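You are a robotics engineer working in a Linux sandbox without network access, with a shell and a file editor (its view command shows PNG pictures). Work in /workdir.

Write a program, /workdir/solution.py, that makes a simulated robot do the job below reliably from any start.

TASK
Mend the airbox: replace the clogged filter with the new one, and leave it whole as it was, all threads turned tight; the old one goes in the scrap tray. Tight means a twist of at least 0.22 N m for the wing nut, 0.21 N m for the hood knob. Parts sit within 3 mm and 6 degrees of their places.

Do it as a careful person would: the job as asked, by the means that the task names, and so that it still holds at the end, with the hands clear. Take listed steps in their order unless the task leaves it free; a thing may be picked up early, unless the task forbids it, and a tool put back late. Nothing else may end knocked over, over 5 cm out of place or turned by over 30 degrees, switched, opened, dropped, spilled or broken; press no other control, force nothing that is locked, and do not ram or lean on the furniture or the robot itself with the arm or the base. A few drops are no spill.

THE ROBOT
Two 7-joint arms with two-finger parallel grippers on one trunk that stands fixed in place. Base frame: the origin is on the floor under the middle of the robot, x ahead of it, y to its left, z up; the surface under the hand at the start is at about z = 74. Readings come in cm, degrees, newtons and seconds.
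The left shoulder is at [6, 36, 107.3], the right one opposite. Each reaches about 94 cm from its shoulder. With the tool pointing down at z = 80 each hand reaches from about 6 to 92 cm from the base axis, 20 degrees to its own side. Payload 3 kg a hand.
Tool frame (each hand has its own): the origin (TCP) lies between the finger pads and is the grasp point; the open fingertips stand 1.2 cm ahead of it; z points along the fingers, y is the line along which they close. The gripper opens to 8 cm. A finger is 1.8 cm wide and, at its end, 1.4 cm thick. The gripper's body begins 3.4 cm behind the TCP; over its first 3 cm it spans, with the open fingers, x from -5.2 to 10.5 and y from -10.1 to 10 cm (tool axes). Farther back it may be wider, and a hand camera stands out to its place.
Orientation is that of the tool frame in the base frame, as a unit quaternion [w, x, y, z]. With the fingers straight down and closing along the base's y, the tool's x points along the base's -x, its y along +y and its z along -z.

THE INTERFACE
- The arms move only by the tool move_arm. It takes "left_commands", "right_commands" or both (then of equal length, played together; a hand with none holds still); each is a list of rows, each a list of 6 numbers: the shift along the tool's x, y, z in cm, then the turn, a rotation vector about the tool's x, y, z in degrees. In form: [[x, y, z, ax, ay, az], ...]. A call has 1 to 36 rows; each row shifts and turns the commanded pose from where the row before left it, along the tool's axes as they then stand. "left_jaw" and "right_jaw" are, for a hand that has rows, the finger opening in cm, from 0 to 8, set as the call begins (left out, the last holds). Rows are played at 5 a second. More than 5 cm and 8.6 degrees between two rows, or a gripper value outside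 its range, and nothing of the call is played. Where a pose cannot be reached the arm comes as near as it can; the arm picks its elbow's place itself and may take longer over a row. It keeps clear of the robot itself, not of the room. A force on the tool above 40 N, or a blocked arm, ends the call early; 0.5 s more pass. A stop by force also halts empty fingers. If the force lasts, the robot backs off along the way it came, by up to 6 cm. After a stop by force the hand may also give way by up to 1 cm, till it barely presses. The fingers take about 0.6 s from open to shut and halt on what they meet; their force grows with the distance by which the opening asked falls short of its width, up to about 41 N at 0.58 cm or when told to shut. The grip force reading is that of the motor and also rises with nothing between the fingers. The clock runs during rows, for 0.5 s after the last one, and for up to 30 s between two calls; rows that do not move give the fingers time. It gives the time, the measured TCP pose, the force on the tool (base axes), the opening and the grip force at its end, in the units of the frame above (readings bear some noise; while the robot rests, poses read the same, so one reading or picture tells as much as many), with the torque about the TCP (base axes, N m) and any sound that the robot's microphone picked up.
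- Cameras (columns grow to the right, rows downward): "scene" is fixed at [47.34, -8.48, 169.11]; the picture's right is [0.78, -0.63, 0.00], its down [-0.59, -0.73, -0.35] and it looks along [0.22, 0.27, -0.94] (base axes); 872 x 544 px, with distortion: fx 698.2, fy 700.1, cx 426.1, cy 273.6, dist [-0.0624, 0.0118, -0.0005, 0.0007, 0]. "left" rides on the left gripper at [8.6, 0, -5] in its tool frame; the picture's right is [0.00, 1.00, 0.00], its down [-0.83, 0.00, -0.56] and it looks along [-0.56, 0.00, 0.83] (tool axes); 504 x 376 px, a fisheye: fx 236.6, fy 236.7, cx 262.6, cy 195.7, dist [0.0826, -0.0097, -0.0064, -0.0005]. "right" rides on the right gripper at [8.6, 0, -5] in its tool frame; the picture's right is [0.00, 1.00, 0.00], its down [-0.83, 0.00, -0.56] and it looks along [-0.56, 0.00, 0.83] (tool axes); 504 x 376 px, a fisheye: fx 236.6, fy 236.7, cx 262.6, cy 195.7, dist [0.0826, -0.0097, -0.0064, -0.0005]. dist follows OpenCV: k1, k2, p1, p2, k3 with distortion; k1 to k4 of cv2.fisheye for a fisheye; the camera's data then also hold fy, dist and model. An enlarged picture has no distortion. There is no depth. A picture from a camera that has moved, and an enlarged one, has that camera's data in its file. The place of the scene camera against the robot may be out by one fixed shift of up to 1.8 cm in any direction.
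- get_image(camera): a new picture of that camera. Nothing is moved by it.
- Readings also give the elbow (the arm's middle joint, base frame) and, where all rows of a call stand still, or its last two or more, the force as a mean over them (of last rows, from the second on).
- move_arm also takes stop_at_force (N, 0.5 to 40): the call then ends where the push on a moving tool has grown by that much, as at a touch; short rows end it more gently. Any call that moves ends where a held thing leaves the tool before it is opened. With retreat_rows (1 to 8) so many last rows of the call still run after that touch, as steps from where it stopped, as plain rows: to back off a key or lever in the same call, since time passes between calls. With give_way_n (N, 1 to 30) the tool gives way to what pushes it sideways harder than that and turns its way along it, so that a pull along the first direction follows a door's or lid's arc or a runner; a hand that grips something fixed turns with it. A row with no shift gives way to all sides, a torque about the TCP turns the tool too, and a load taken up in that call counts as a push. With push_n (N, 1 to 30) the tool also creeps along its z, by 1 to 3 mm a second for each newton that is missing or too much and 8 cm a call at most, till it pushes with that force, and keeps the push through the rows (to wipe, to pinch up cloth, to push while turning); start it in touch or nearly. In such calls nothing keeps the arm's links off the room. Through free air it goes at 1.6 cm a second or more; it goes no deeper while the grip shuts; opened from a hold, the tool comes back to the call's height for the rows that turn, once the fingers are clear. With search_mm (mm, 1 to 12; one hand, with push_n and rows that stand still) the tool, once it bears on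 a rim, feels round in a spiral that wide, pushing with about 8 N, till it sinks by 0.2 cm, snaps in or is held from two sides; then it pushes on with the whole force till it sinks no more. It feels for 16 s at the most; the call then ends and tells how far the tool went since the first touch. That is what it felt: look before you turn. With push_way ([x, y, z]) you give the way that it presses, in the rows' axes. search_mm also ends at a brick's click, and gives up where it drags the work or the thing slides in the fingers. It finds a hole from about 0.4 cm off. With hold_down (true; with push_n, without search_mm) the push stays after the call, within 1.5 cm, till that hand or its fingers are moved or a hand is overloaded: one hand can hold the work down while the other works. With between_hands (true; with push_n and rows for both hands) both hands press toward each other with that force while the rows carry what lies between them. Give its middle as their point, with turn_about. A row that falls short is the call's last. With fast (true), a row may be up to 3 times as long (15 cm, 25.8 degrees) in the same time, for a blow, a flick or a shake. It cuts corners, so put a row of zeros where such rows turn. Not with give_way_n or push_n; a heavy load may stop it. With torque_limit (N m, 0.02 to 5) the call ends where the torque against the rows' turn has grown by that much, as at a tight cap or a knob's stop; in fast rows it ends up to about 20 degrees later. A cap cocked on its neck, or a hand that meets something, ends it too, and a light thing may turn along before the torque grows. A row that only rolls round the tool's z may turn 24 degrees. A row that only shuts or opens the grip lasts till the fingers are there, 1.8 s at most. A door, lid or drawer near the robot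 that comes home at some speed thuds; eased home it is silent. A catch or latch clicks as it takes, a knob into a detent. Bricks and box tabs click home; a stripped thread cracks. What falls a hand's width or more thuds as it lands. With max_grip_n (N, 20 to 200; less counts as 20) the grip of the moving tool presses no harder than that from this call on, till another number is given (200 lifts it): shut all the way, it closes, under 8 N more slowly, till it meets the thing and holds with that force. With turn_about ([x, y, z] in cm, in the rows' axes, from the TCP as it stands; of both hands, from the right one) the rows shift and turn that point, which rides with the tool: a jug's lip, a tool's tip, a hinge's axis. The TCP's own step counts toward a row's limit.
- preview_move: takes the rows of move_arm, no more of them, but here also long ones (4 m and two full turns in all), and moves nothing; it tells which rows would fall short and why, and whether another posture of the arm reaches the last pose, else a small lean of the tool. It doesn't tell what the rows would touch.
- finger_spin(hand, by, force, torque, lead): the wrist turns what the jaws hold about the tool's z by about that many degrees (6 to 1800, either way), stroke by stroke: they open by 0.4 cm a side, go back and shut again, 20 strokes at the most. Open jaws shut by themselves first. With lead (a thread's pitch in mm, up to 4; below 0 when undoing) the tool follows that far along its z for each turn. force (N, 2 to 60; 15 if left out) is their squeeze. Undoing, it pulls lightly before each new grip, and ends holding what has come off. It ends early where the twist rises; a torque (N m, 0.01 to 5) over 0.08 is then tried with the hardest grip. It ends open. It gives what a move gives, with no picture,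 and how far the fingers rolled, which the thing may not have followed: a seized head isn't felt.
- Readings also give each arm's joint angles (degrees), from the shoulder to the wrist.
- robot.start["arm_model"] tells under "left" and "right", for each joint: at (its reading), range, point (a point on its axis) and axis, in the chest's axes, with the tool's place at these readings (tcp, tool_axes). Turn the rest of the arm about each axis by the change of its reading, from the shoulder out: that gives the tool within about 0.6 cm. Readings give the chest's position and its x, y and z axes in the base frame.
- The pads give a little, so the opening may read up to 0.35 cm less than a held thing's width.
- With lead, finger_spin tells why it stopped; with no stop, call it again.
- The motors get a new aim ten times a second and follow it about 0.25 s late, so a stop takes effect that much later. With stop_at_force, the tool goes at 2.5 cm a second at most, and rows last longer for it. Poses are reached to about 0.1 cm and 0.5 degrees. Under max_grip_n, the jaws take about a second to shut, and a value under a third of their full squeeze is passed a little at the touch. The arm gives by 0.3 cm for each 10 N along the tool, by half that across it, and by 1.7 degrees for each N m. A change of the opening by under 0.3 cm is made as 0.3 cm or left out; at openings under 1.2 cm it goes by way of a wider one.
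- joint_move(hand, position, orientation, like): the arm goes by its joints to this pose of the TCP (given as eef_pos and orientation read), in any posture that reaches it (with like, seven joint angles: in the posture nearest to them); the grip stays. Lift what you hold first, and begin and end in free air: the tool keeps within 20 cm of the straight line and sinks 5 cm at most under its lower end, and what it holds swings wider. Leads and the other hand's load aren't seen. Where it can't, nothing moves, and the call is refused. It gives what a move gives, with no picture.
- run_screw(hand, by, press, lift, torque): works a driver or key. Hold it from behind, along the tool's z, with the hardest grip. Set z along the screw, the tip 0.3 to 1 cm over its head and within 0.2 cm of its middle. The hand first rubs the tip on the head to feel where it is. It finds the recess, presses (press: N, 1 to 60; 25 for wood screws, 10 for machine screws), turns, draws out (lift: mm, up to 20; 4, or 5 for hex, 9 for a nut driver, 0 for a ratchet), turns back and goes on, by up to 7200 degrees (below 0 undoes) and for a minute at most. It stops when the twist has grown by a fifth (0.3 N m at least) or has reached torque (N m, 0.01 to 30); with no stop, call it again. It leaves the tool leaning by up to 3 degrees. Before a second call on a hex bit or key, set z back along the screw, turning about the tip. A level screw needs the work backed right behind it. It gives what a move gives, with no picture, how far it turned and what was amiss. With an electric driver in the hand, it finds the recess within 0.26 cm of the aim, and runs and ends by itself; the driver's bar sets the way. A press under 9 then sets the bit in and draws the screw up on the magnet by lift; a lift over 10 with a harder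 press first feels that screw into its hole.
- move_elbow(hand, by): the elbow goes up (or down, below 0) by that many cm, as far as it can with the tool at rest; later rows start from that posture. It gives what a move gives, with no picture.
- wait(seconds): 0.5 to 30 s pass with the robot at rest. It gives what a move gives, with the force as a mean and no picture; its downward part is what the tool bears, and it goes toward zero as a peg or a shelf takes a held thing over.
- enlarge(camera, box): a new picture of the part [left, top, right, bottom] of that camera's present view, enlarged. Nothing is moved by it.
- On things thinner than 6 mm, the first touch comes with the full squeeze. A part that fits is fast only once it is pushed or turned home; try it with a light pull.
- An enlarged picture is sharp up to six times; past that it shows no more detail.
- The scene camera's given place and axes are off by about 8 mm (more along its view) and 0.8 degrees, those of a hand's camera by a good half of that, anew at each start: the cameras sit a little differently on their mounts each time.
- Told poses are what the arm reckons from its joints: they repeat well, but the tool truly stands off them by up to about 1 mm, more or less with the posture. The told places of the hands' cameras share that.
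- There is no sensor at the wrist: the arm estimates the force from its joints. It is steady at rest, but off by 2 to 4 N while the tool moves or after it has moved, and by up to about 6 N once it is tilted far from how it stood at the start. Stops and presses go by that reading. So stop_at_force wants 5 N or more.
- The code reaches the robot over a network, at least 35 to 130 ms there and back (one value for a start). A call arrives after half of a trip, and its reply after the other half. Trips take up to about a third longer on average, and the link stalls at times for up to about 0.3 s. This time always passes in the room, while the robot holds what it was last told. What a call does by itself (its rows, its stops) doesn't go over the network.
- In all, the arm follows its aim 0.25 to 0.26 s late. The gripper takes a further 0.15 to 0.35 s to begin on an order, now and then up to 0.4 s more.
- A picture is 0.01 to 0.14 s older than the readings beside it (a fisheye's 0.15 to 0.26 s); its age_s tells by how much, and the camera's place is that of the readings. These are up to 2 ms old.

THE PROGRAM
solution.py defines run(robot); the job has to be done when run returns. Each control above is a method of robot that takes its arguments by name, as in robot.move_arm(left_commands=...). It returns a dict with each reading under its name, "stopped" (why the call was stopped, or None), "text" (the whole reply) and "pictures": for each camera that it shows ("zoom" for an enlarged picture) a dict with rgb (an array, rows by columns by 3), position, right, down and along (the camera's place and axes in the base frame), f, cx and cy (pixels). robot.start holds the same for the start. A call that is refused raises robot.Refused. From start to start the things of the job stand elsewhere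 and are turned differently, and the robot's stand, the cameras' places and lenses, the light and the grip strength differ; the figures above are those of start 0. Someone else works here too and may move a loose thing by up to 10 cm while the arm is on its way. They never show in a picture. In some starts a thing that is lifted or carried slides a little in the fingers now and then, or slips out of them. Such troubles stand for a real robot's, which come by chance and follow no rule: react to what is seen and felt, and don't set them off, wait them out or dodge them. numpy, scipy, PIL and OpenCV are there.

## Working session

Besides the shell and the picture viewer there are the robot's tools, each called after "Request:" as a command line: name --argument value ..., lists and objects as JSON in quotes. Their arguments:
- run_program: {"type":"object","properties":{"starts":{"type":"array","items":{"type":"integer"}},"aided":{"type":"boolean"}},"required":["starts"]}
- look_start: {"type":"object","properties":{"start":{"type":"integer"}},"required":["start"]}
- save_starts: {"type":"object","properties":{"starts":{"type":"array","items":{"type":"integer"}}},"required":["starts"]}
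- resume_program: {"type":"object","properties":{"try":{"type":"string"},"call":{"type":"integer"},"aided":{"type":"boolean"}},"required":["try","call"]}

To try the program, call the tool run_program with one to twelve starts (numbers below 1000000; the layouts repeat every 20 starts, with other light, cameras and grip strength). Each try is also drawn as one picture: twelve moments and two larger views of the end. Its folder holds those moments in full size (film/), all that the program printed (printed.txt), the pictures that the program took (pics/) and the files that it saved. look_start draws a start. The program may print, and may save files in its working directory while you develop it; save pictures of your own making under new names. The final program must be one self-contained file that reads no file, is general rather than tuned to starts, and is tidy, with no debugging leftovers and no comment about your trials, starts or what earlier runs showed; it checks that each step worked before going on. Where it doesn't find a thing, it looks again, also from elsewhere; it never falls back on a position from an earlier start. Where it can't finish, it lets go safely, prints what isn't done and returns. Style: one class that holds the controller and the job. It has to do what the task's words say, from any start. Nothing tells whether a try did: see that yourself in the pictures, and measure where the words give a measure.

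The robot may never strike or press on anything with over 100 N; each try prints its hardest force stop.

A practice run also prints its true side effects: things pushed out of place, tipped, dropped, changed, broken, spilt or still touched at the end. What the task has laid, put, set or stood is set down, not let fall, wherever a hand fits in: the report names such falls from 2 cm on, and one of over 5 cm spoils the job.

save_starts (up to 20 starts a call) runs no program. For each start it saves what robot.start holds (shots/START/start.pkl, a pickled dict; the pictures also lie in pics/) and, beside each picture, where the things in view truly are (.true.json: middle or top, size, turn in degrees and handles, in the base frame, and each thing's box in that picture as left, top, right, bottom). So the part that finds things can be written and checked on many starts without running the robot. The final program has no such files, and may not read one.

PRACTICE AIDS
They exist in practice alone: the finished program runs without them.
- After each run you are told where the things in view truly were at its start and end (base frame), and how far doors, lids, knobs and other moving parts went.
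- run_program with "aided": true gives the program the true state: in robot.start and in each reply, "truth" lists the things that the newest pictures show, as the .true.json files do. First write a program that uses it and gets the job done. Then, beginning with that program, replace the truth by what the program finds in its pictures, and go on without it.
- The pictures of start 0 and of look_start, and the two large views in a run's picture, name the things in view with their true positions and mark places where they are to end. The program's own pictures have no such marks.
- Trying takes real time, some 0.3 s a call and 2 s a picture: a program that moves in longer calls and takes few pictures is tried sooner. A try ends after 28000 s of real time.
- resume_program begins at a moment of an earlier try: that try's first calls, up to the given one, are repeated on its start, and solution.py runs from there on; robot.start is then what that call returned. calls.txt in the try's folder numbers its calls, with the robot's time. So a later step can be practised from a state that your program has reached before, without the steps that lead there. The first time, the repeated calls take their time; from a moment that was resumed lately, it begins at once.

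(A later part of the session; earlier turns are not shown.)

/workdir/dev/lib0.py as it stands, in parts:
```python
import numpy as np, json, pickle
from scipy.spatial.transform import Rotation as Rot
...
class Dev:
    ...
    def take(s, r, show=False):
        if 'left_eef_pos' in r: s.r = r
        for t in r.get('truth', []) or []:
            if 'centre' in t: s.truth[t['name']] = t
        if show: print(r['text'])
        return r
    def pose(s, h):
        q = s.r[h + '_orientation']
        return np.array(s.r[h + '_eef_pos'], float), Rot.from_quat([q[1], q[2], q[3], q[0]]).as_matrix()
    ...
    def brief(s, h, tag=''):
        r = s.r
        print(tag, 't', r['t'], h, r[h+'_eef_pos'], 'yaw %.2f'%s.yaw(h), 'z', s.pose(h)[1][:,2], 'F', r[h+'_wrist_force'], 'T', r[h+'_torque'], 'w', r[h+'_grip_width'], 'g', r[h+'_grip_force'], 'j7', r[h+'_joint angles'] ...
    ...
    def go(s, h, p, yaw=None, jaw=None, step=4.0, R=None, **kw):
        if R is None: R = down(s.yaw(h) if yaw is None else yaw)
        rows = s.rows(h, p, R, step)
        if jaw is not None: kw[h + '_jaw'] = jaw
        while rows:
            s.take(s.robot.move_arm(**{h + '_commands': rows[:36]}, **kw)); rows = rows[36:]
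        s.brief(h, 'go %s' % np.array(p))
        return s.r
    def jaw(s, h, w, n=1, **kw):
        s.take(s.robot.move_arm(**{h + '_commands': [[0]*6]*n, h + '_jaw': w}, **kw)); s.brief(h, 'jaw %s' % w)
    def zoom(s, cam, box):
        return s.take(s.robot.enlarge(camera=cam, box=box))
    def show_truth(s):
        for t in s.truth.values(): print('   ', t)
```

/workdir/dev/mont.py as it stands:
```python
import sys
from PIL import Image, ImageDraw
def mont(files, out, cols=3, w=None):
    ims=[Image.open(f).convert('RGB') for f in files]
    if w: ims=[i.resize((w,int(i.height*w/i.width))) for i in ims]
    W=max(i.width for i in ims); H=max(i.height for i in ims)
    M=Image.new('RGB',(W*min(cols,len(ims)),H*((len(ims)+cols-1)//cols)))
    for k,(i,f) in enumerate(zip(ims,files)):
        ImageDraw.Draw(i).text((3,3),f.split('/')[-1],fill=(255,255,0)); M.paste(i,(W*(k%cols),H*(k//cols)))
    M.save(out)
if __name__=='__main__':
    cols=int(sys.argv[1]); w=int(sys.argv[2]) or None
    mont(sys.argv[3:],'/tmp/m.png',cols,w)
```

View /tmp/m.png

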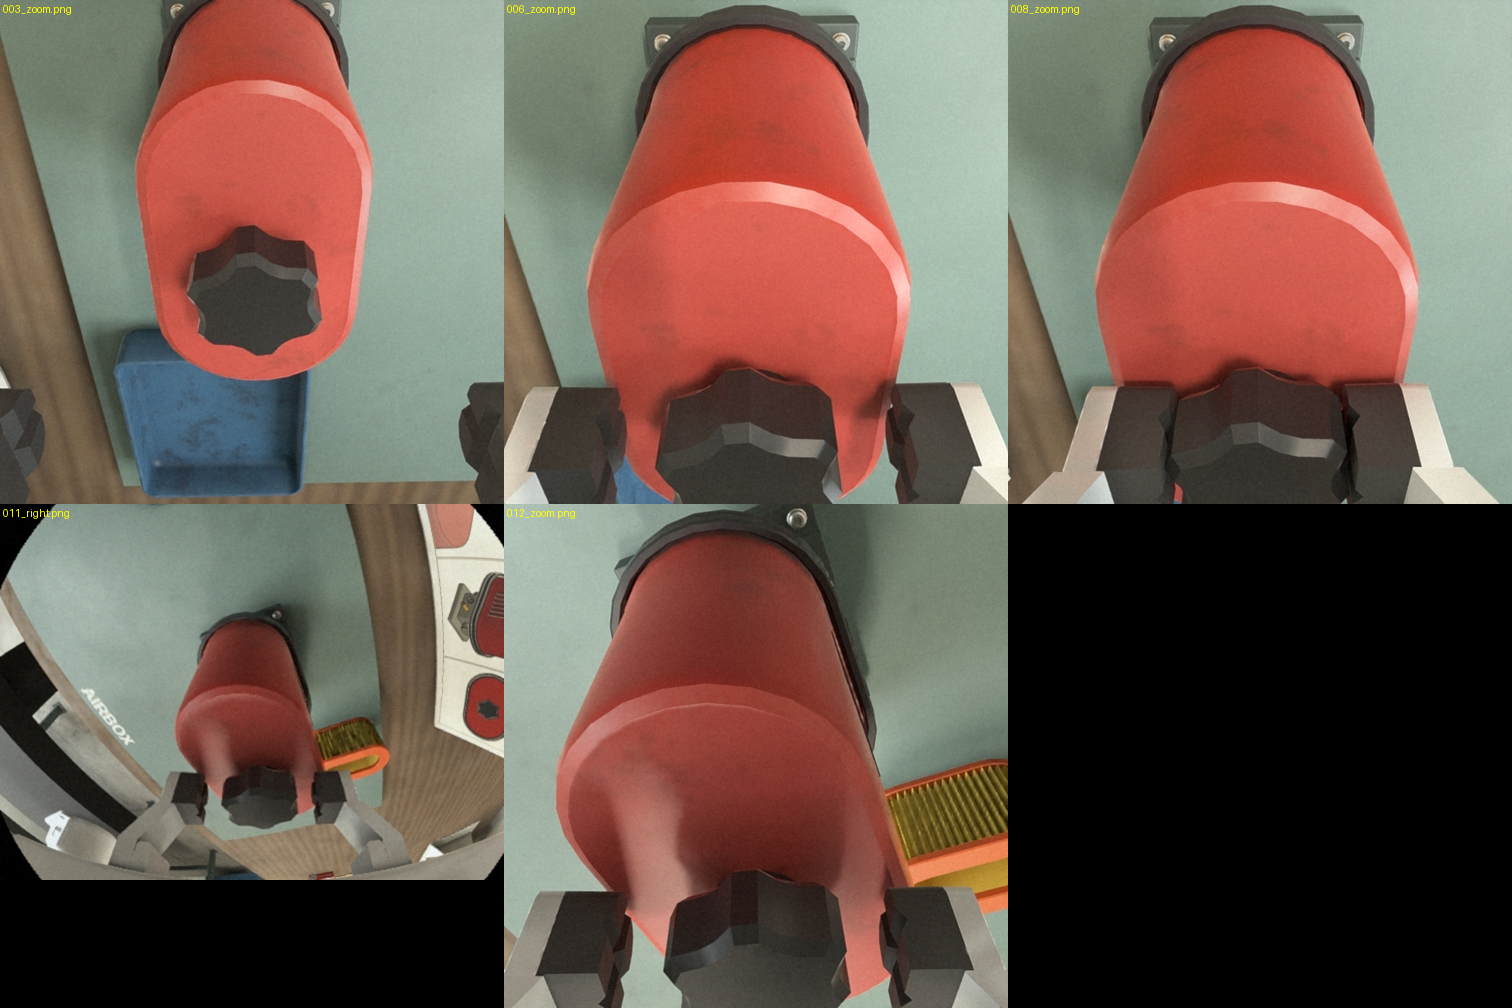

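```bash
cd /workdir; cat > dev/e2.py <<'EOF'
def run(robot):
    d = Dev(robot); h='right'
    for i in range(3):
        r=d.take(robot.finger_spin(hand=h, by=-1800, lead=-1.0)); d.brief(h)
        print(r['text'].split('chest axes')[1], {k:v for k,v in r.items() if not k.startswith(('left','right','chest','text','truth','pictures'))})
        if r[h+'_grip_force']>3: break
    d.take(robot.get_image(camera=h))
    d.zoom(h, [160,180,360,360])
    d.show_truth()
    p,R=d.pose(h)
    d.go(h,p+[0,0,3])
    d.take(robot.get_image(camera=h))
    d.zoom(h, [160,180,360,360])
    d.show_truth()
EOF
cat dev/lib0.py dev/e2.py > solution.py
```

```text
(no output)
```

Request:
resume_program --try "003_start5" --call 8 --aided true

```text
start 5: the program ran to its end; ended at 201 s after 7 calls; force stops 0; side effects: air knob is still touched; picture: runs/004_start5/film.png
truly, at the start (base frame, cm): new filter middle [65.3, -22.0, 77.7], turned -179.0 degrees; red airbox hood middle [60.0, -10.0, 83.5], turned -90.0 degrees; hood knob middle [60.0, -10.0, 88.4], turned -90.0 degrees; scrap tray top [62.5, 11.5, 75.8], turned -90.0 degrees; airbox base middle [60.0, -10.0, 81.9], turned -90.0 degrees; airbox board middle [55.5, -10.0, 75.2], turned -90.0 degrees; scrap tray middle [62.5, 11.5, 76.8], turned -90.0 degrees
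truly, at the end (base frame, cm): new filter middle [65.3, -22.0, 77.7], turned -179.0 degrees; filter retaining plate middle [59.9, -9.9, 84.6], turned -90.0 degrees; red airbox hood middle [60.0, -9.9, 83.5], turned -89.0 degrees; wing nut middle [60.0, -10.0, 86.1], turned -90.0 degrees; hood knob middle [59.8, -9.9, 92.4], turned 69.0 degrees; scrap tray top [62.5, 11.5, 75.8], turned -90.0 degrees; airbox base middle [60.0, -10.0, 81.9], turned -90.0 degrees; airbox board middle [55.5, -10.0, 75.2], turned -90.0 degrees; scrap tray middle [62.5, 11.5, 76.8], turned -90.0 degrees; airbox leaflet middle [87.1, -5.4, 87.3], turned -87.0 degrees
.0, 77.7], 'size': [8.2, 4.4, 4.6], 'yaw': -179.0, 'tilt': 0, 'foot_top_z': [75.4, 80.0]}
    {'name': 'red airbox hood', 'centre': [60.0, -9.9, 83.5], 'size': [9.8, 5.8, 7.9], 'yaw': -89.0, 'tilt': 0, 'foot_top_z': [79.6, 87.5]}
    {'name': 'hood knob', 'centre': [59.9, -9.9, 89.4], 'size': [3.1, 3.1, 1.8], 'yaw': 69.0, 'tilt': 2, 'foot_top_z': [88.5, 90.4]}
    {'name': 'airbox base', 'centre': [60.0, -10.0, 81.9], 'size': [10.7, 6.7, 13.0], 'yaw': -90.0, 'tilt': 0, 'foot_top_z': [75.4, 88.4]}
    {'name': 'airbox board', 'centre': [55.5, -10.0, 75.2], 'size': [64.0, 30.0, 2.4], 'yaw': -90.0, 'tilt': 0, 'foot_top_z': [74.0, 76.4]}
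    {'name': 'scrap tray', 'centre': [62.5, 11.5, 76.8], 'size': [14.0, 11.0, 2.8], 'yaw': -90.0, 'tilt': 0, 'foot_top_z': [75.4, 78.2]}
    {'name': 'airbox leaflet', 'centre': [87.1, -5.4, 87.3], 'size': [42.0, 19.3, 26.5], 'yaw': -87.0, 'tilt': 0, 'foot_top_z': [74.0, 100.5]}
    {'name': 'filter retaining plate', 'centre': [59.9, -9.9, 84.6], 'size': [7.4, 4.2, 1.6], 'yaw': -90.0, 'tilt': 0, 'foot_top_z': [83.8, 85.4]}
go [59.85 -9.96 93.18] t 200.5 right [59.81, -9.92, 93.17] yaw -109.95 z [-0.    -0.003 -1.   ] F [-1.9, 0.4, -0.5] T [0.12, -0.23, -0.06] w 3.04 g 18.6 j7 -204.9 stop None pics []
    {'name': 'new filter', 'centre': [65.3, -22.0, 77.7], 'size': [8.2, 4.4, 4.6], 'yaw': -179.0, 'tilt': 0, 'foot_top_z': [75.4, 80.0]}
    {'name': 'red airbox hood', 'centre': [60.0, -9.9, 83.5], 'size': [9.8, 5.8, 7.9], 'yaw': -89.0, 'tilt': 0, 'foot_top_z': [79.6, 87.5]}
    {'name': 'hood knob', 'centre': [59.8, -9.9, 92.4], 'size': [3.1, 3.1, 1.8], 'yaw': 69.0, 'tilt': 1, 'foot_top_z': [91.5, 93.4]}
    {'name': 'airbox base', 'centre': [60.0, -10.0, 81.9], 'size': [10.7, 6.7, 13.0], 'yaw': -90.0, 'tilt': 0, 'foot_top_z': [75.4, 88.4]}
    {'name': 'airbox board', 'centre': [55.5, -10.0, 75.2], 'size': [64.0, 30.0, 2.4], 'yaw': -90.0, 'tilt': 0, 'foot_top_z': [74.0, 76.4]}
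    {'name': 'scrap tray', 'centre': [62.5, 11.5, 76.8], 'size': [14.0, 11.0, 2.8], 'yaw': -90.0, 'tilt': 0, 'foot_top_z': [75.4, 78.2]}
    {'name': 'airbox leaflet', 'centre': [87.1, -5.4, 87.3], 'size': [42.0, 19.3, 26.5], 'yaw': -87.0, 'tilt': 0, 'foot_top_z': [74.0, 100.5]}
    {'name': 'filter retaining plate', 'centre': [59.9, -9.9, 84.6], 'size': [7.4, 4.2, 1.6], 'yaw': -90.0, 'tilt': 0, 'foot_top_z': [83.8, 85.4]}
    {'name': 'wing nut', 'centre': [60.0, -10.0, 86.1], 'size': [3.4, 1.5, 1.5], 'yaw': -90.0, 'tilt': 0, 'foot_top_z': [85.4, 86.9]}
```

```bash
cd /workdir; grep -v "'name'" runs/004_start5/printed.txt; cat runs/004_start5/calls.txt; ls runs/004_start5/pics; python3 dev/mont.py 4 0 $(ls runs/004_start5/pics/*.png | grep -v 000_)
```

```text
 t 138.9 right [59.76, -9.87, 89.36] yaw -109.95 z [ 0.013 -0.008 -1.   ] F [-1.0, 2.1, 0.9] T [-0.07, -0.01, -0.06] w 4.76 g 0.1 j7 -202.2 stop None pics []
: [[1.0, 0.0, 0.0], [0.0, 1.0, 0.0], [0.0, 0.0, 1.0]]
fingers rolled: -720.0
strokes: 5 {'stopped': None, 't': 138.9, 'fingers rolled': -720.0, 'strokes': 5}
 t 199.6 right [59.85, -9.96, 90.18] yaw -109.95 z [ 0.004  0.001 -1.   ] F [-0.4, 2.3, -0.7] T [-0.25, -0.12, -0.16] w 3.04 g 18.0 j7 -202.9 stop it has come off its thread and is still held pics []
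: [[1.0, 0.0, 0.0], [0.0, 1.0, 0.0], [0.0, 0.0, 1.0]]
fingers rolled: -720.0
strokes: 5
stopped: it has come off its thread and is still held {'stopped': 'it has come off its thread and is still held', 't': 199.6, 'fingers rolled': -720.0, 'strokes': 5}
go [59.85 -9.96 93.18] t 200.5 right [59.81, -9.92, 93.17] yaw -109.95 z [-0.    -0.003 -1.   ] F [-1.9, 0.4, -0.5] T [0.12, -0.23, -0.06] w 3.04 g 18.6 j7 -204.9 stop None pics []
1 3.0 s move_arm
2 4.0 s move_arm
3 4.0 s enlarge
4 5.5 s move_arm
5 5.6 s enlarge
6 7.3 s move_arm
7 7.4 s enlarge
8 74.8 s finger_spin
9 138.9 s finger_spin
10 199.6 s finger_spin
11 199.6 s get_image
12 199.7 s enlarge
13 200.5 s move_arm
14 200.5 s get_image
15 200.6 s enlarge
016_right.json
016_right.png
017_zoom.json
017_zoom.png
019_right.json
019_right.png
020_zoom.json
020_zoom.png
```

View /tmp/m.png

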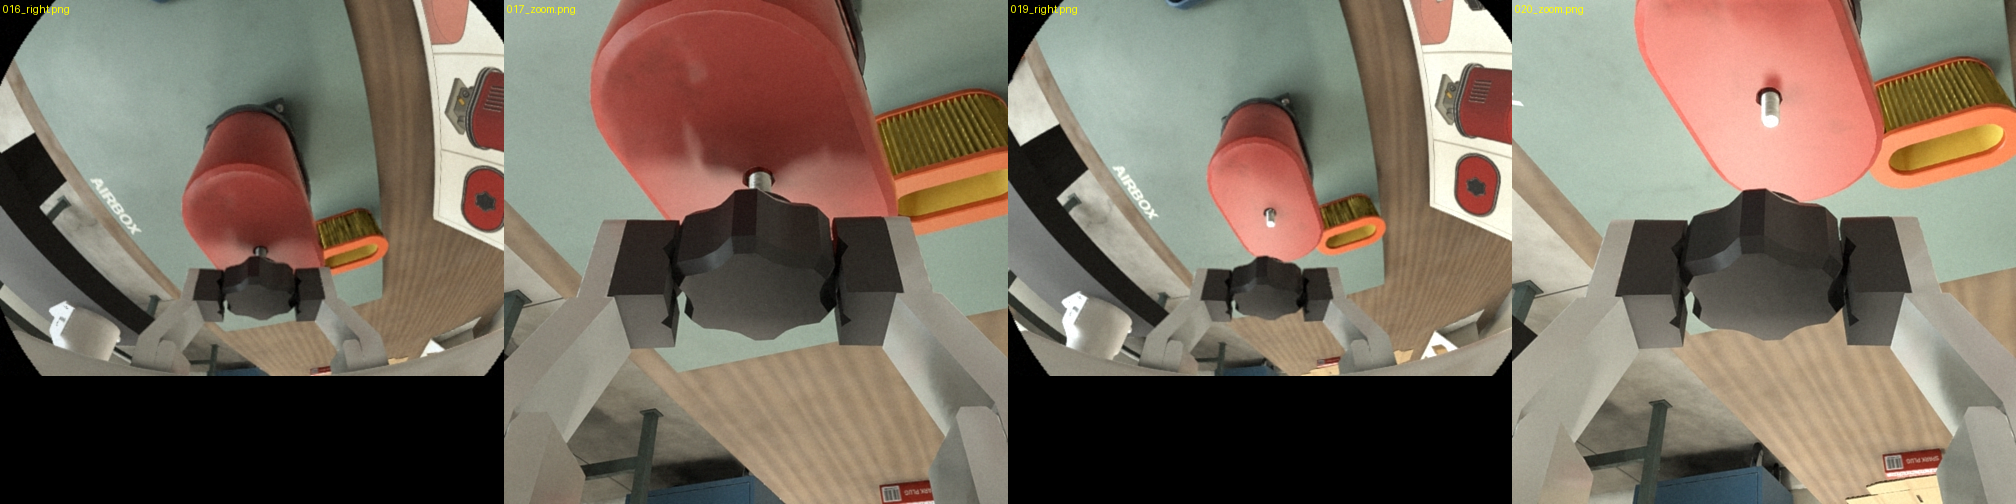

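```bash
cd /workdir; sed -i 's/^import numpy as np, json, pickle/import numpy as np, json, pickle, time\nT0=time.time()/; s/print(tag, .t., r\[.t.\]/print(tag, "rt %.0f"%(time.time()-T0), "t", r["t"]/; s/, .pics., list(r.get(.pictures.,{})))/)/' dev/lib0.py; grep -n "rt %" dev/lib0.py; cat > dev/e3.py <<'EOF'
def run(robot):
    d = Dev(robot); h='right'
    bx,by=60,-10
    d.go(h,[bx-12,by-3,93],0)
    d.take(robot.wait(seconds=0.5)); d.brief(h,'wait')
    d.take(robot.wait(seconds=1)); d.brief(h,'wait')
    for row in ([0,0,0,0,0,0],[0.05,0,0,0,0,0],[0.05,0,0,0,0,0],[0,0.05,0,0,0,0],[0,0,0.05,0,0,0],[0,0,0,0,0,0],[0,0,4,0,0,0],[0,0,0,0,0,0]):
        d.take(robot.move_arm(right_commands=[row])); d.brief(h,str(row))
    d.go(h,[bx-12,by-3,78],90)
    d.zoom(h, [160,180,360,360])
    d.go(h,[bx-12,by-3,76.5],90,step=0.2,stop_at_force=6)
    d.jaw(h,6)
    d.zoom(h, [160,180,360,360])
    print(d.truth['hood knob'])
    d.go(h,[bx-12,by-3,95],90)
    d.go(h,[bx,by,95],90,jaw=8)
    d.zoom(h, [180,110,340,270])
    d.go(h,[bx,by,85.7],90)
    d.take(robot.get_image(camera=h))
    d.jaw(h,0,max_grip_n=20)
    d.zoom(h, [140,130,380,370])
    d.go(h,[bx,by,97],90,step=1.5)
    d.take(robot.get_image(camera=h))
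    d.zoom(h, [140,130,380,370])
    d.go(h,[bx-12,by+8,97],90)
    d.go(h,[bx-12,by+8,82.3],90)
    d.go(h,[bx-12,by+8,81],90,step=0.2,stop_at_force=6)
    d.jaw(h,8)
    d.go(h,[bx-12,by+8,95],90)
    d.go(h,[bx,by,95],90)
    d.take(robot.get_image(camera=h))
    d.zoom(h, [200,130,320,250])
    d.go(h,[bx,by,93],0)
    d.zoom(h, [190,140,330,280])
    d.show_truth()
EOF
cat dev/lib0.py dev/e3.py > solution.py
```

```text
23:        print(tag, "rt %.0f"%(time.time()-T0), "t", r["t"], h, r[h+'_eef_pos'], 'yaw %.2f'%s.yaw(h), 'z', s.pose(h)[1][:,2], 'F', r[h+'_wrist_force'], 'T', r[h+'_torque'], 'w', r[h+'_grip_width'], 'g', r[h+'_grip_force'], 'j7', r[h+'_joint angles'][6], 'stop', r['stopped'])
```

Request:
resume_program --try "004_start5" --call 15 --aided true

```text
start 5: the program ran to its end; ended at 261 s after 40 calls; force stops 0; side effects: air pan is still touched; air cover is still touched; picture: runs/005_start5/film.png
truly, at the start (base frame, cm): new filter middle [65.3, -22.0, 77.7], turned -179.0 degrees; red airbox hood middle [60.0, -10.0, 83.5], turned -90.0 degrees; hood knob middle [60.0, -10.0, 88.4], turned -90.0 degrees; scrap tray top [62.5, 11.5, 75.8], turned -90.0 degrees; airbox base middle [60.0, -10.0, 81.9], turned -90.0 degrees; airbox board middle [55.5, -10.0, 75.2], turned -90.0 degrees; scrap tray middle [62.5, 11.5, 76.8], turned -90.0 degrees
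truly, at the end (base frame, cm): new filter middle [65.3, -22.0, 77.7], turned -179.0 degrees; red airbox hood middle [61.2, -9.9, 83.8], turned -90.0 degrees; hood knob middle [46.8, -9.8, 76.3], turned 83.0 degrees; scrap tray top [62.5, 11.5, 75.8], turned -90.0 degrees; airbox base middle [60.9, -9.9, 82.1], turned -90.0 degrees; airbox board middle [55.5, -10.0, 75.2], turned -90.0 degrees; scrap tray middle [62.5, 11.5, 76.8], turned -90.0 degrees; airbox leaflet middle [87.1, -5.4, 87.3], turned -87.0 degrees
] T [-0.12, -0.11, -0.13] w 0.0 g 23.6 j7 -208.7 stop None
go [48 -2 97] rt 209 t 239.5 right [56.29, -10.57, 89.09] yaw -78.97 z [ 0.005 -0.004 -1.   ] F [-1.8, 0.3, 0.2] T [-0.12, -0.1, -0.12] w 0.0 g 24.3 j7 -208.7 stop None
go [48.  -2.  82.3] rt 209 t 240.2 right [56.29, -10.57, 89.09] yaw -78.97 z [ 0.005 -0.004 -1.   ] F [-1.8, 0.3, 0.2] T [-0.14, -0.12, -0.14] w 0.0 g 24.1 j7 -208.7 stop None
go [48 -2 81] rt 215 t 256.5 right [56.26, -10.56, 88.98] yaw -78.97 z [ 0.005 -0.004 -1.   ] F [-0.8, 0.3, 0.1] T [-0.07, -0.05, -0.08] w 0.0 g 23.8 j7 -208.8 stop None
jaw 8 rt 217 t 258.1 right [56.24, -10.59, 89.19] yaw -79.13 z [ 0.009 -0.002 -1.   ] F [-1.9, 0.4, 5.1] T [-0.1, -0.16, -0.17] w 7.96 g 0.0 j7 -208.6 stop None
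go [48 -2 95] rt 218 t 258.9 right [56.05, -10.49, 89.16] yaw -79.13 z [ 0.009 -0.002 -1.   ] F [-0.8, -2.4, 3.2] T [0.16, -0.06, -0.24] w 7.96 g 0.0 j7 -208.5 stop None
go [ 60 -10  95] rt 219 t 259.6 right [56.04, -10.5, 89.15] yaw -79.13 z [ 0.007 -0.004 -1.   ] F [-1.0, -2.1, 3.5] T [0.13, -0.08, -0.23] w 7.96 g 0.0 j7 -208.5 stop None
go [ 60 -10  93] rt 221 t 260.5 right [56.04, -10.5, 89.15] yaw -79.13 z [ 0.007 -0.004 -1.   ] F [-1.0, -2.1, 3.6] T [0.14, -0.09, -0.24] w 7.96 g 0.1 j7 -208.5 stop None
    {'name': 'new filter', 'centre': [65.3, -22.0, 77.7], 'size': [8.2, 4.4, 4.6], 'yaw': -179.0, 'tilt': 0, 'foot_top_z': [75.4, 80.0]}
    {'name': 'filter retaining plate', 'centre': [59.9, -9.9, 84.6], 'size': [7.4, 4.2, 1.6], 'yaw': -90.0, 'tilt': 0, 'foot_top_z': [83.8, 85.4]}
    {'name': 'red airbox hood', 'centre': [61.2, -9.9, 83.8], 'size': [9.8, 5.8, 7.9], 'yaw': -90.0, 'tilt': 8, 'foot_top_z': [79.4, 88.1]}
    {'name': 'wing nut', 'centre': [60.0, -10.0, 86.1], 'size': [3.4, 1.5, 1.5], 'yaw': -90.0, 'tilt': 0, 'foot_top_z': [85.4, 86.9]}
    {'name': 'hood knob', 'centre': [46.8, -9.8, 76.3], 'size': [3.1, 3.1, 1.8], 'yaw': 83.0, 'tilt': 180, 'foot_top_z': [75.4, 77.2]}
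    {'name': 'airbox base', 'centre': [60.9, -9.9, 82.1], 'size': [10.7, 6.7, 13.0], 'yaw': -90.0, 'tilt': 8, 'foot_top_z': [75.2, 89.1]}
    {'name': 'airbox board', 'centre': [55.5, -10.0, 75.2], 'size': [64.0, 30.0, 2.4], 'yaw': -90.0, 'tilt': 0, 'foot_top_z': [74.0, 76.4]}
    {'name': 'scrap tray', 'centre': [62.5, 11.5, 76.8], 'size': [14.0, 11.0, 2.8], 'yaw': -90.0, 'tilt': 0, 'foot_top_z': [75.4, 78.2]}
    {'name': 'airbox leaflet', 'centre': [87.1, -5.4, 87.3], 'size': [42.0, 19.3, 26.5], 'yaw': -87.0, 'tilt': 0, 'foot_top_z': [74.0, 100.5]}
```

```bash
cd /workdir; cat runs/005_start5/printed.txt; python3 dev/mont.py 4 0 $(ls runs/005_start5/pics/*.png | grep -v 000_)
```

```text
go [ 48 -13  93] rt 173 t 202.7 right [56.26, -10.74, 93.12] yaw -78.97 z [ 0.003 -0.003 -1.   ] F [-1.0, 0.8, 0.7] T [0.01, -0.15, 0.01] w 3.04 g 17.0 j7 -208.8 stop None
wait rt 174 t 203.7 right [56.23, -10.7, 93.1] yaw -78.97 z [ 0.003 -0.003 -1.   ] F [-1.0, 0.7, 0.7] T [0.01, -0.15, 0.01] w 3.04 g 17.1 j7 -208.8 stop None
wait rt 175 t 205.3 right [56.23, -10.7, 93.1] yaw -78.97 z [ 0.003 -0.003 -1.   ] F [-1.0, 0.8, 0.7] T [0.01, -0.16, 0.01] w 3.04 g 17.0 j7 -208.8 stop None
[0, 0, 0, 0, 0, 0] rt 175 t 206.1 right [56.23, -10.7, 93.1] yaw -78.97 z [ 0.003 -0.003 -1.   ] F [-1.0, 0.7, 0.7] T [0.01, -0.16, 0.02] w 3.04 g 16.7 j7 -208.8 stop None
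[0.05, 0, 0, 0, 0, 0] rt 176 t 206.8 right [56.25, -10.71, 93.07] yaw -78.97 z [ 0.003 -0.003 -1.   ] F [-1.0, 0.7, -0.7] T [-0.02, -0.02, 0.0] w 3.04 g 17.0 j7 -208.8 stop None
[0.05, 0, 0, 0, 0, 0] rt 176 t 207.6 right [56.18, -10.57, 93.07] yaw -78.97 z [ 0.003 -0.003 -1.   ] F [-0.4, 0.4, 0.2] T [0.17, 0.09, 0.01] w 3.04 g 17.4 j7 -208.6 stop None
[0, 0.05, 0, 0, 0, 0] rt 177 t 208.3 right [56.28, -10.61, 93.04] yaw -78.97 z [ 0.003 -0.003 -1.   ] F [-2.1, 0.7, 0.7] T [0.05, -0.14, -0.02] w 3.04 g 16.6 j7 -208.8 stop None
[0, 0, 0.05, 0, 0, 0] rt 177 t 209.1 right [56.29, -10.62, 93.07] yaw -78.97 z [ 0.004 -0.001 -1.   ] F [0.9, 2.7, 0.9] T [-0.15, 0.1, 0.04] w 3.04 g 16.9 j7 -208.8 stop None
[0, 0, 0, 0, 0, 0] rt 178 t 209.8 right [56.28, -10.61, 93.06] yaw -78.97 z [ 0.003 -0.003 -1.   ] F [0.9, 2.6, 0.9] T [-0.16, 0.12, 0.04] w 3.04 g 17.2 j7 -208.8 stop None
[0, 0, 4, 0, 0, 0] rt 178 t 210.6 right [56.32, -10.59, 89.09] yaw -78.97 z [ 0.004 -0.001 -1.   ] F [-1.2, 0.9, 4.4] T [-0.11, 0.07, -0.02] w 3.04 g 17.9 j7 -208.9 stop None
[0, 0, 0, 0, 0, 0] rt 180 t 212.0 right [56.32, -10.59, 89.1] yaw -78.97 z [ 0.003 -0.003 -1.   ] F [-0.7, 0.6, 2.8] T [-0.12, 0.05, -0.02] w 3.04 g 18.4 j7 -208.9 stop None
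go [ 48 -13  78] rt 181 t 212.8 right [56.32, -10.59, 89.1] yaw -78.97 z [ 0.003 -0.003 -1.   ] F [-0.7, 0.6, 2.8] T [-0.12, 0.09, -0.01] w 3.04 g 18.6 j7 -208.9 stop None
go [ 48.  -13.   76.5] rt 197 t 229.9 right [56.32, -10.59, 89.1] yaw -78.97 z [ 0.003 -0.003 -1.   ] F [-0.6, 0.5, 2.9] T [-0.1, 0.06, -0.01] w 3.04 g 18.4 j7 -208.9 stop None
jaw 6 rt 198 t 231.1 right [56.31, -10.62, 89.02] yaw -78.97 z [ 0.003 -0.003 -1.   ] F [-1.5, 0.4, 2.1] T [-0.15, 0.05, -0.03] w 6.03 g 0.0 j7 -208.9 stop None
{'name': 'hood knob', 'centre': [46.8, -9.8, 76.3], 'size': [3.1, 3.1, 1.8], 'yaw': 83.0, 'tilt': 180, 'foot_top_z': [75.4, 77.2]}
go [ 48 -13  95] rt 199 t 231.9 right [56.31, -10.62, 89.02] yaw -78.97 z [ 0.003 -0.003 -1.   ] F [-1.5, 0.4, 2.0] T [-0.13, 0.05, -0.02] w 6.03 g 0.2 j7 -208.9 stop None
go [ 60 -10  95] rt 201 t 233.1 right [56.31, -10.62, 89.2] yaw -79.13 z [ 0.007 -0.001 -1.   ] F [-2.3, 0.4, 5.0] T [-0.22, -0.16, -0.12] w 7.98 g 0.0 j7 -208.7 stop None
go [ 60.  -10.   85.7] rt 202 t 233.9 right [56.31, -10.62, 89.2] yaw -79.13 z [ 0.007 -0.001 -1.   ] F [-2.3, 0.4, 5.1] T [-0.24, -0.16, -0.14] w 7.98 g 0.0 j7 -208.7 stop None
jaw 0 rt 206 t 237.8 right [56.29, -10.57, 89.09] yaw -78.97 z [ 0.005 -0.004 -1.   ] F [-1.9, 0.2, 0.2] T [-0.13, -0.1, -0.12] w 0.0 g 24.7 j7 -208.7 stop None
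go [ 60 -10  97] rt 207 t 238.6 right [56.29, -10.57, 89.09] yaw -78.97 z [ 0.005 -0.004 -1.   ] F [-1.8, 0.2, 0.2] T [-0.12, -0.11, -0.13] w 0.0 g 23.6 j7 -208.7 stop None
go [48 -2 97] rt 209 t 239.5 right [56.29, -10.57, 89.09] yaw -78.97 z [ 0.005 -0.004 -1.   ] F [-1.8, 0.3, 0.2] T [-0.12, -0.1, -0.12] w 0.0 g 24.3 j7 -208.7 stop None
go [48.  -2.  82.3] rt 209 t 240.2 right [56.29, -10.57, 89.09] yaw -78.97 z [ 0.005 -0.004 -1.   ] F [-1.8, 0.3, 0.2] T [-0.14, -0.12, -0.14] w 0.0 g 24.1 j7 -208.7 stop None
go [48 -2 81] rt 215 t 256.5 right [56.26, -10.56, 88.98] yaw -78.97 z [ 0.005 -0.004 -1.   ] F [-0.8, 0.3, 0.1] T [-0.07, -0.05, -0.08] w 0.0 g 23.8 j7 -208.8 stop None
jaw 8 rt 217 t 258.1 right [56.24, -10.59, 89.19] yaw -79.13 z [ 0.009 -0.002 -1.   ] F [-1.9, 0.4, 5.1] T [-0.1, -0.16, -0.17] w 7.96 g 0.0 j7 -208.6 stop None
go [48 -2 95] rt 218 t 258.9 right [56.05, -10.49, 89.16] yaw -79.13 z [ 0.009 -0.002 -1.   ] F [-0.8, -2.4, 3.2] T [0.16, -0.06, -0.24] w 7.96 g 0.0 j7 -208.5 stop None
go [ 60 -10  95] rt 219 t 259.6 right [56.04, -10.5, 89.15] yaw -79.13 z [ 0.007 -0.004 -1.   ] F [-1.0, -2.1, 3.5] T [0.13, -0.08, -0.23] w 7.96 g 0.0 j7 -208.5 stop None
go [ 60 -10  93] rt 221 t 260.5 right [56.04, -10.5, 89.15] yaw -79.13 z [ 0.007 -0.004 -1.   ] F [-1.0, -2.1, 3.6] T [0.14, -0.09, -0.24] w 7.96 g 0.1 j7 -208.5 stop None
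    {'name': 'new filter', 'centre': [65.3, -22.0, 77.7], 'size': [8.2, 4.4, 4.6], 'yaw': -179.0, 'tilt': 0, 'foot_top_z': [75.4, 80.0]}
    {'name': 'filter retaining plate', 'centre': [59.9, -9.9, 84.6], 'size': [7.4, 4.2, 1.6], 'yaw': -90.0, 'tilt': 0, 'foot_top_z': [83.8, 85.4]}
    {'name': 'red airbox hood', 'centre': [61.2, -9.9, 83.8], 'size': [9.8, 5.8, 7.9], 'yaw': -90.0, 'tilt': 8, 'foot_top_z': [79.4, 88.1]}
    {'name': 'wing nut', 'centre': [60.0, -10.0, 86.1], 'size': [3.4, 1.5, 1.5], 'yaw': -90.0, 'tilt': 0, 'foot_top_z': [85.4, 86.9]}
    {'name': 'hood knob', 'centre': [46.8, -9.8, 76.3], 'size': [3.1, 3.1, 1.8], 'yaw': 83.0, 'tilt': 180, 'foot_top_z': [75.4, 77.2]}
    {'name': 'airbox base', 'centre': [60.9, -9.9, 82.1], 'size': [10.7, 6.7, 13.0], 'yaw': -90.0, 'tilt': 8, 'foot_top_z': [75.2, 89.1]}
    {'name': 'airbox board', 'centre': [55.5, -10.0, 75.2], 'size': [64.0, 30.0, 2.4], 'yaw': -90.0, 'tilt': 0, 'foot_top_z': [74.0, 76.4]}
    {'name': 'scrap tray', 'centre': [62.5, 11.5, 76.8], 'size': [14.0, 11.0, 2.8], 'yaw': -90.0, 'tilt': 0, 'foot_top_z': [75.4, 78.2]}
    {'name': 'airbox leaflet', 'centre': [87.1, -5.4, 87.3], 'size': [42.0, 19.3, 26.5], 'yaw': -87.0, 'tilt': 0, 'foot_top_z': [74.0, 100.5]}
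```

View /tmp/m.png

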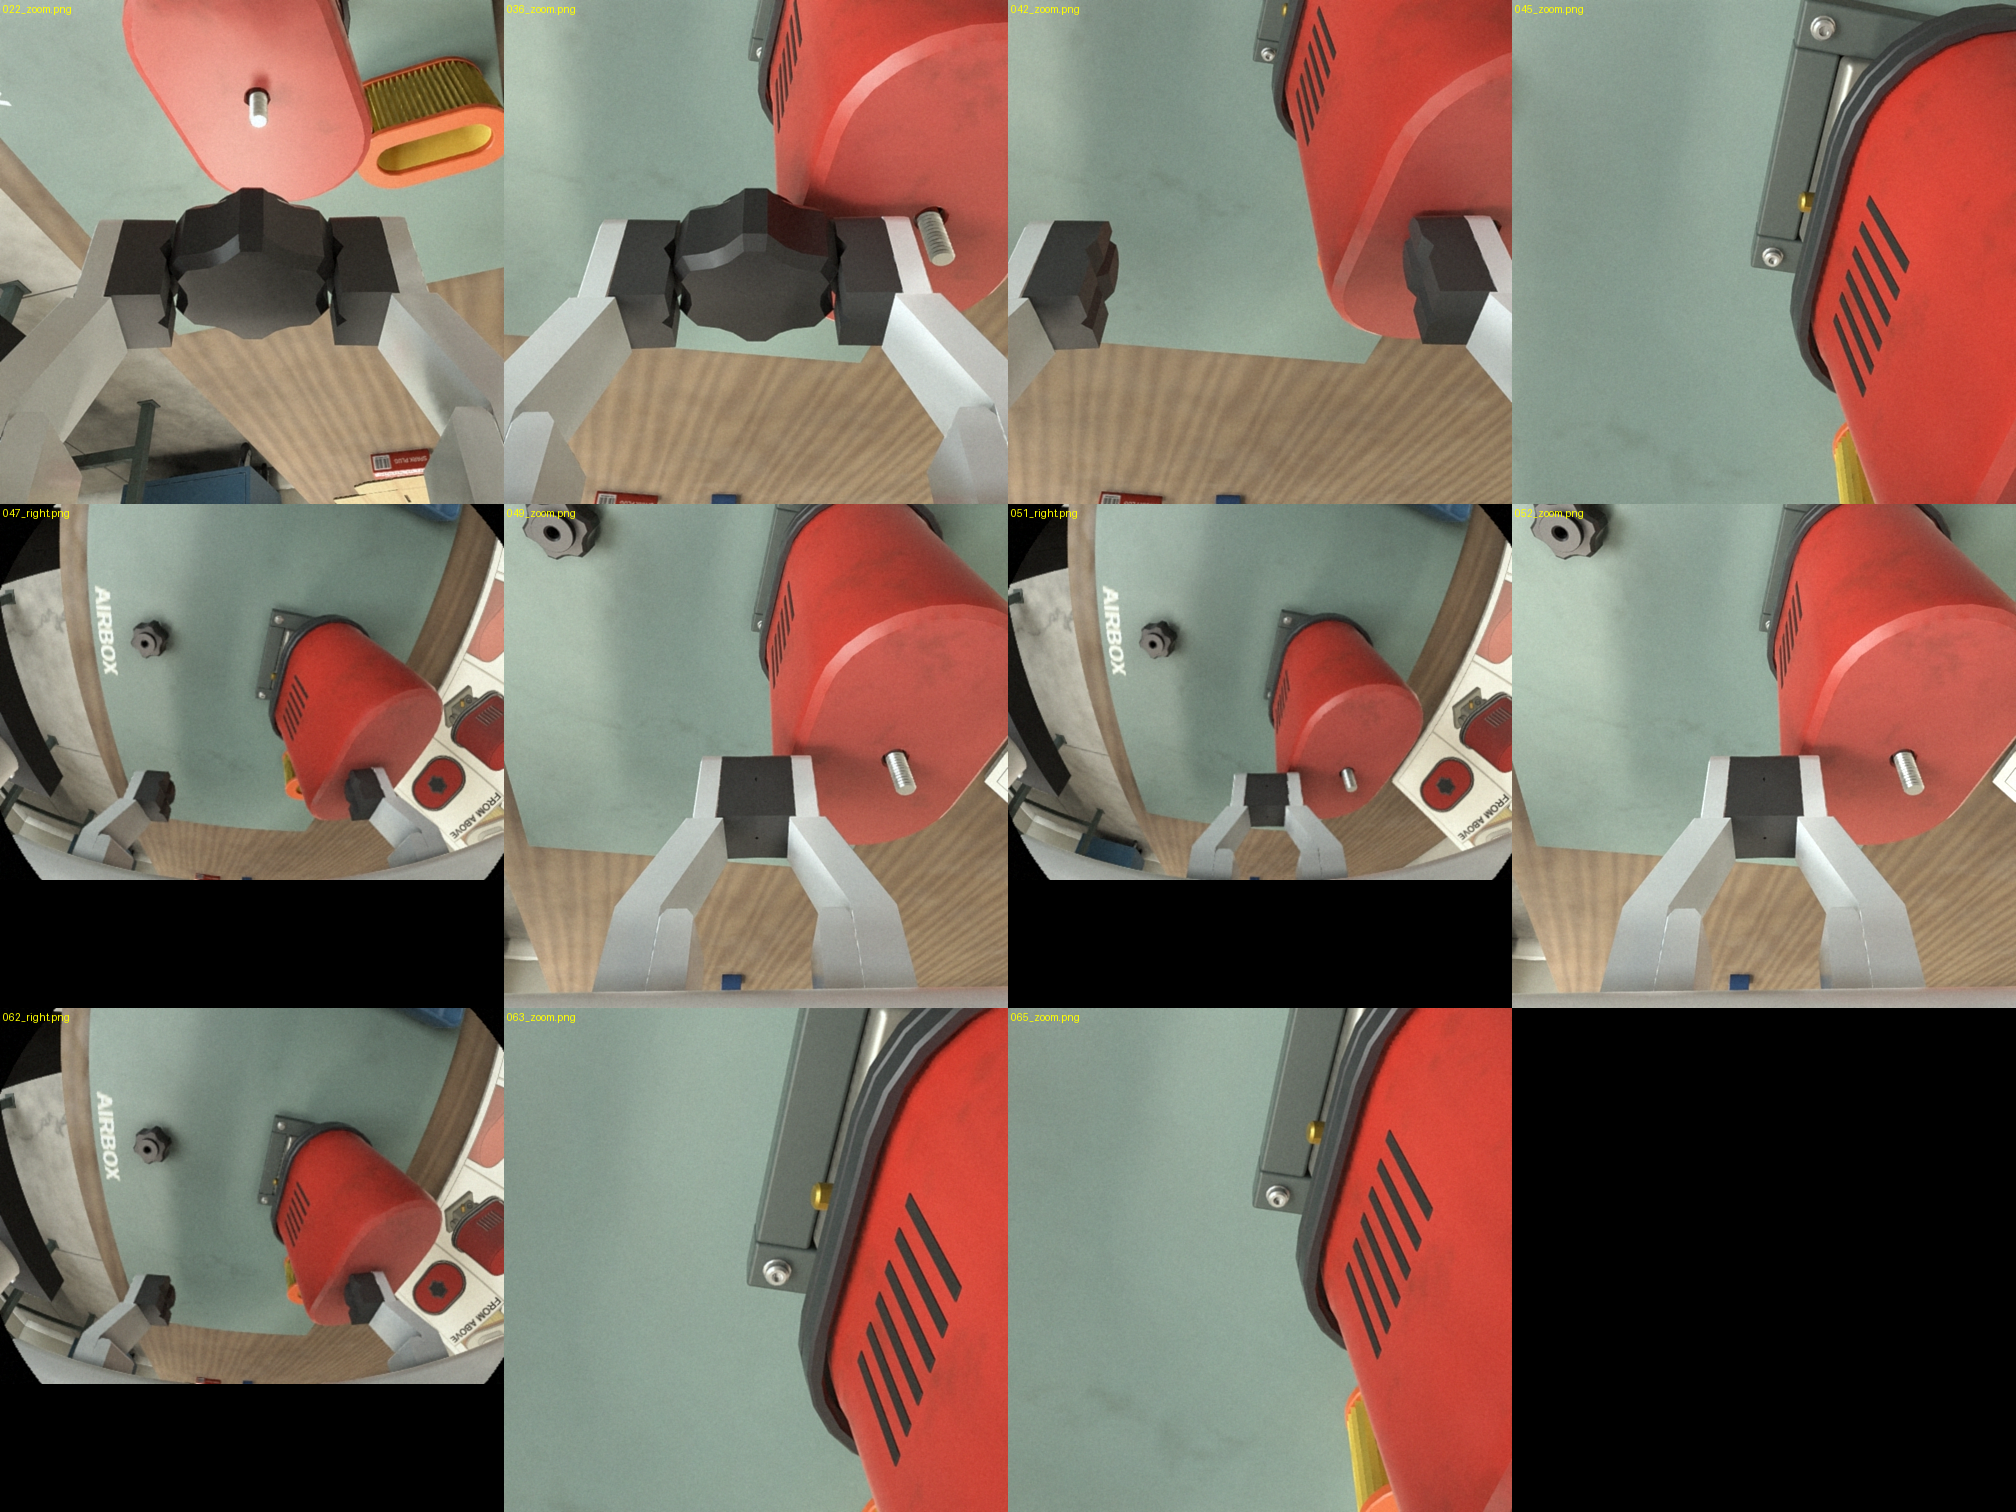

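```bash
cd /workdir; cat > dev/lib0.py <<'EOF'
import numpy as np, json, pickle, time
from scipy.spatial.transform import Rotation as Rot
T0=time.time()
np.set_printoptions(precision=3, suppress=True, linewidth=200)
R0 = np.diag([-1., 1., -1.])
def down(yaw): return Rot.from_euler('z', yaw, degrees=True).as_matrix() @ R0
class Dev:
    def __init__(s, robot):
        s.robot = robot; s.r = robot.start; s.truth = {}; s.n=0; s.take(robot.start)
        if 'left_eef_pos' not in s.r: s.take(robot.wait(seconds=0.5))
    def take(s, r, show=False):
        if 'left_eef_pos' in r: s.r = r
        for t in r.get('truth', []) or []:
            if 'centre' in t: s.truth[t['name']] = t
        if show: print(r['text'])
        return r
    def pose(s, h):
        q = s.r[h + '_orientation']
        return np.array(s.r[h + '_eef_pos'], float), Rot.from_quat([q[1], q[2], q[3], q[0]]).as_matrix()
    def yaw(s,h):
        R=s.pose(h)[1]; y=np.degrees(np.arctan2(-R[1,0],-R[0,0]))
        j=s.r[h+'_joint angles'][6]
        g=(25-j) if h=='right' else (j-25)
        return y+360*np.round((g-y)/360)
    def brief(s, h, tag=''):
        r = s.r
        print(tag, 'rt %.0f'%(time.time()-T0), 't', r['t'], h[0], r[h+'_eef_pos'], 'yaw %.2f'%s.yaw(h), 'z', s.pose(h)[1][:2,2], 'F', r[h+'_wrist_force'], 'T', r[h+'_torque'], 'w', r[h+'_grip_width'], 'g', r[h+'_grip_force'], 'j7', r[h+'_joint angles'][6], r['stopped'] or '', r.get('sound',''))
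    def rows(s, h, p, yaw, step=4.0, turn=8.0):
        p0, Ra = s.pose(h); y0=s.yaw(h)
        d = np.asarray(p, float) - p0
        n = int(max(1, np.ceil(np.linalg.norm(d) / step), np.ceil(abs(yaw-y0) / turn)))
        out = []
        for i in range(n):
            Rb = down(y0+(yaw-y0)*(i+1)/n)
            out.append([float(v) for v in list(Ra.T @ d / n) + list(Rot.from_matrix(Ra.T@Rb).as_rotvec(degrees=True))])
            Ra=Rb
        return out
    def go(s, h, p, yaw=None, jaw=None, step=4.0, **kw):
        if yaw is None: yaw=s.yaw(h)
        rows = s.rows(h, p, yaw, step)
        if jaw is not None: kw[h + '_jaw'] = jaw
        while rows:
            s.take(s.robot.move_arm(**{h + '_commands': rows[:36]}, **kw)); rows = rows[36:]
            if s.r['stopped']: break
        s.brief(h, 'go %s' % np.array(p))
        if 'stop_at_force' not in kw and np.linalg.norm(s.pose(h)[0]-p)>0.8:
            print(s.r['text']); raise RuntimeError('short')
        return s.r
    def jaw(s, h, w, n=1, **kw):
        s.take(s.robot.move_arm(**{h + '_commands': [[0]*6]*n, h + '_jaw': w}, **kw)); s.brief(h, 'jaw %s' % w)
    def zoom(s, cam, box):
        return s.take(s.robot.enlarge(camera=cam, box=box))
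    def show_truth(s,*names):
        for t in s.truth.values():
            if not names or any(n in t['name'] for n in names): print('   ', t)
EOF
cat dev/lib0.py dev/e3.py > solution.py
```

```text
(no output)
```

Request:
resume_program --try "004_start5" --call 15 --aided true

```text
start 5: the program crashed; ended at 206 s after 1 calls; force stops 0; side effects: none; picture: runs/006_start5/film.png
truly, at the start (base frame, cm): new filter middle [65.3, -22.0, 77.7], turned -179.0 degrees; red airbox hood middle [60.0, -10.0, 83.5], turned -90.0 degrees; hood knob middle [60.0, -10.0, 88.4], turned -90.0 degrees; scrap tray top [62.5, 11.5, 75.8], turned -90.0 degrees; airbox base middle [60.0, -10.0, 81.9], turned -90.0 degrees; airbox board middle [55.5, -10.0, 75.2], turned -90.0 degrees; scrap tray middle [62.5, 11.5, 76.8], turned -90.0 degrees
truly, at the end (base frame, cm): new filter middle [65.3, -22.0, 77.7], turned -179.0 degrees; filter retaining plate middle [59.9, -9.9, 84.6], turned -90.0 degrees; red airbox hood middle [60.0, -9.9, 83.5], turned -89.0 degrees; wing nut middle [60.0, -10.0, 86.1], turned -90.0 degrees; hood knob middle [50.5, -24.1, 77.1], turned -20.0 degrees; scrap tray top [62.5, 11.5, 75.8], turned -90.0 degrees; airbox base middle [60.0, -10.0, 81.9], turned -90.0 degrees; airbox board middle [55.5, -10.0, 75.2], turned -90.0 degrees; scrap tray middle [62.5, 11.5, 76.8], turned -90.0 degrees; airbox leaflet middle [87.1, -5.4, 87.3], turned -87.0 degrees
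go [ 48 -13  93] rt 5 t 205.8 r [50.97, -12.27, 92.97] yaw 62.10 z [0.004 0.   ] F [0.6, 2.5, 0.8] T [-0.27, 0.0, -0.01] w 2.21 g 0.0 j7 -30.5 stopped in row 25 (right hand): the held thing left the tool; the commanded pose is now the measured one 
t: 205.8
left_eef_pos: [62.98, 22.08, 112.24]
left_orientation: [0.0, 0.0, 1.0, 0.0]
left_wrist_force: [-2.4, -0.1, -2.7]
left_torque: [0.0, -0.3, -0.02]
left_grip_width: 8.01
left_grip_force: 0.2
left_joint angles: [9.0, 5.0, 4.9, 104.7, -0.4, 70.3, 14.0]
left_elbow: [16.67, 33.59, 138.11]
right_eef_pos: [50.97, -12.27, 92.97]
right_orientation: [0.002, -0.516, 0.857, -0.001]
right_wrist_force: [0.6, 2.5, 0.8]
right_torque: [-0.27, 0.0, -0.01]
right_grip_width: 2.21
right_grip_force: 0.0
right_joint angles: [-3.4, 6.3, 31.1, 135.1, -5.2, 39.4, -30.5]
right_elbow: [16.7, -32.41, 137.9]
right joints allow a turn about the tool's z of: [150.0, -180.0]
chest position: [-0.01, -0.01, 107.29]
chest axes: [[1.0, 0.0, 0.0002], [0.0, 1.0, 0.0], [-0.0002, 0.0, 1.0]]
heard: thud
stopped in row 25 (right hand): the held thing left the tool; the commanded pose is now the measured one
Traceback (most recent call last):
  File "solution.py", line 59, in run
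    d.go(h,[bx-12,by-3,93],0)
    ~~~~^^^^^^^^^^^^^^^^^^^^^
  File "solution.py", line 47, in go
    print(s.r['text']); raise RuntimeError('short')
                        ^^^^^^^^^^^^^^^^^^^^^^^^^^^
RuntimeError: short
```

```bash
cd /workdir; cat runs/006_start5/printed.txt; python3 dev/mont.py 4 0 $(ls runs/006_start5/pics/*.png | grep -v 000_ | tail -n +2)
```

```text
go [ 48 -13  93] rt 5 t 205.8 r [50.97, -12.27, 92.97] yaw 62.10 z [0.004 0.   ] F [0.6, 2.5, 0.8] T [-0.27, 0.0, -0.01] w 2.21 g 0.0 j7 -30.5 stopped in row 25 (right hand): the held thing left the tool; the commanded pose is now the measured one 
t: 205.8
left_eef_pos: [62.98, 22.08, 112.24]
left_orientation: [0.0, 0.0, 1.0, 0.0]
left_wrist_force: [-2.4, -0.1, -2.7]
left_torque: [0.0, -0.3, -0.02]
left_grip_width: 8.01
left_grip_force: 0.2
left_joint angles: [9.0, 5.0, 4.9, 104.7, -0.4, 70.3, 14.0]
left_elbow: [16.67, 33.59, 138.11]
right_eef_pos: [50.97, -12.27, 92.97]
right_orientation: [0.002, -0.516, 0.857, -0.001]
right_wrist_force: [0.6, 2.5, 0.8]
right_torque: [-0.27, 0.0, -0.01]
right_grip_width: 2.21
right_grip_force: 0.0
right_joint angles: [-3.4, 6.3, 31.1, 135.1, -5.2, 39.4, -30.5]
right_elbow: [16.7, -32.41, 137.9]
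right joints allow a turn about the tool's z of: [150.0, -180.0]
chest position: [-0.01, -0.01, 107.29]
chest axes: [[1.0, 0.0, 0.0002], [0.0, 1.0, 0.0], [-0.0002, 0.0, 1.0]]
heard: thud
stopped in row 25 (right hand): the held thing left the tool; the commanded pose is now the measured one
Traceback (most recent call last):
  File "solution.py", line 59, in run
    d.go(h,[bx-12,by-3,93],0)
    ~~~~^^^^^^^^^^^^^^^^^^^^^
  File "solution.py", line 47, in go
    print(s.r['text']); raise RuntimeError('short')
                        ^^^^^^^^^^^^^^^^^^^^^^^^^^^
RuntimeError: shortTraceback (most recent call last):
  File "/workdir/dev/mont.py", line 13, in <module>
    mont(sys.argv[3:],'/tmp/m.png',cols,w)
    ~~~~^^^^^^^^^^^^^^^^^^^^^^^^^^^^^^^^^^
  File "/workdir/dev/mont.py", line 6, in mont
    W=max(i.width for i in ims); H=max(i.height for i in ims)
ValueError: max() iterable argument is empty
```

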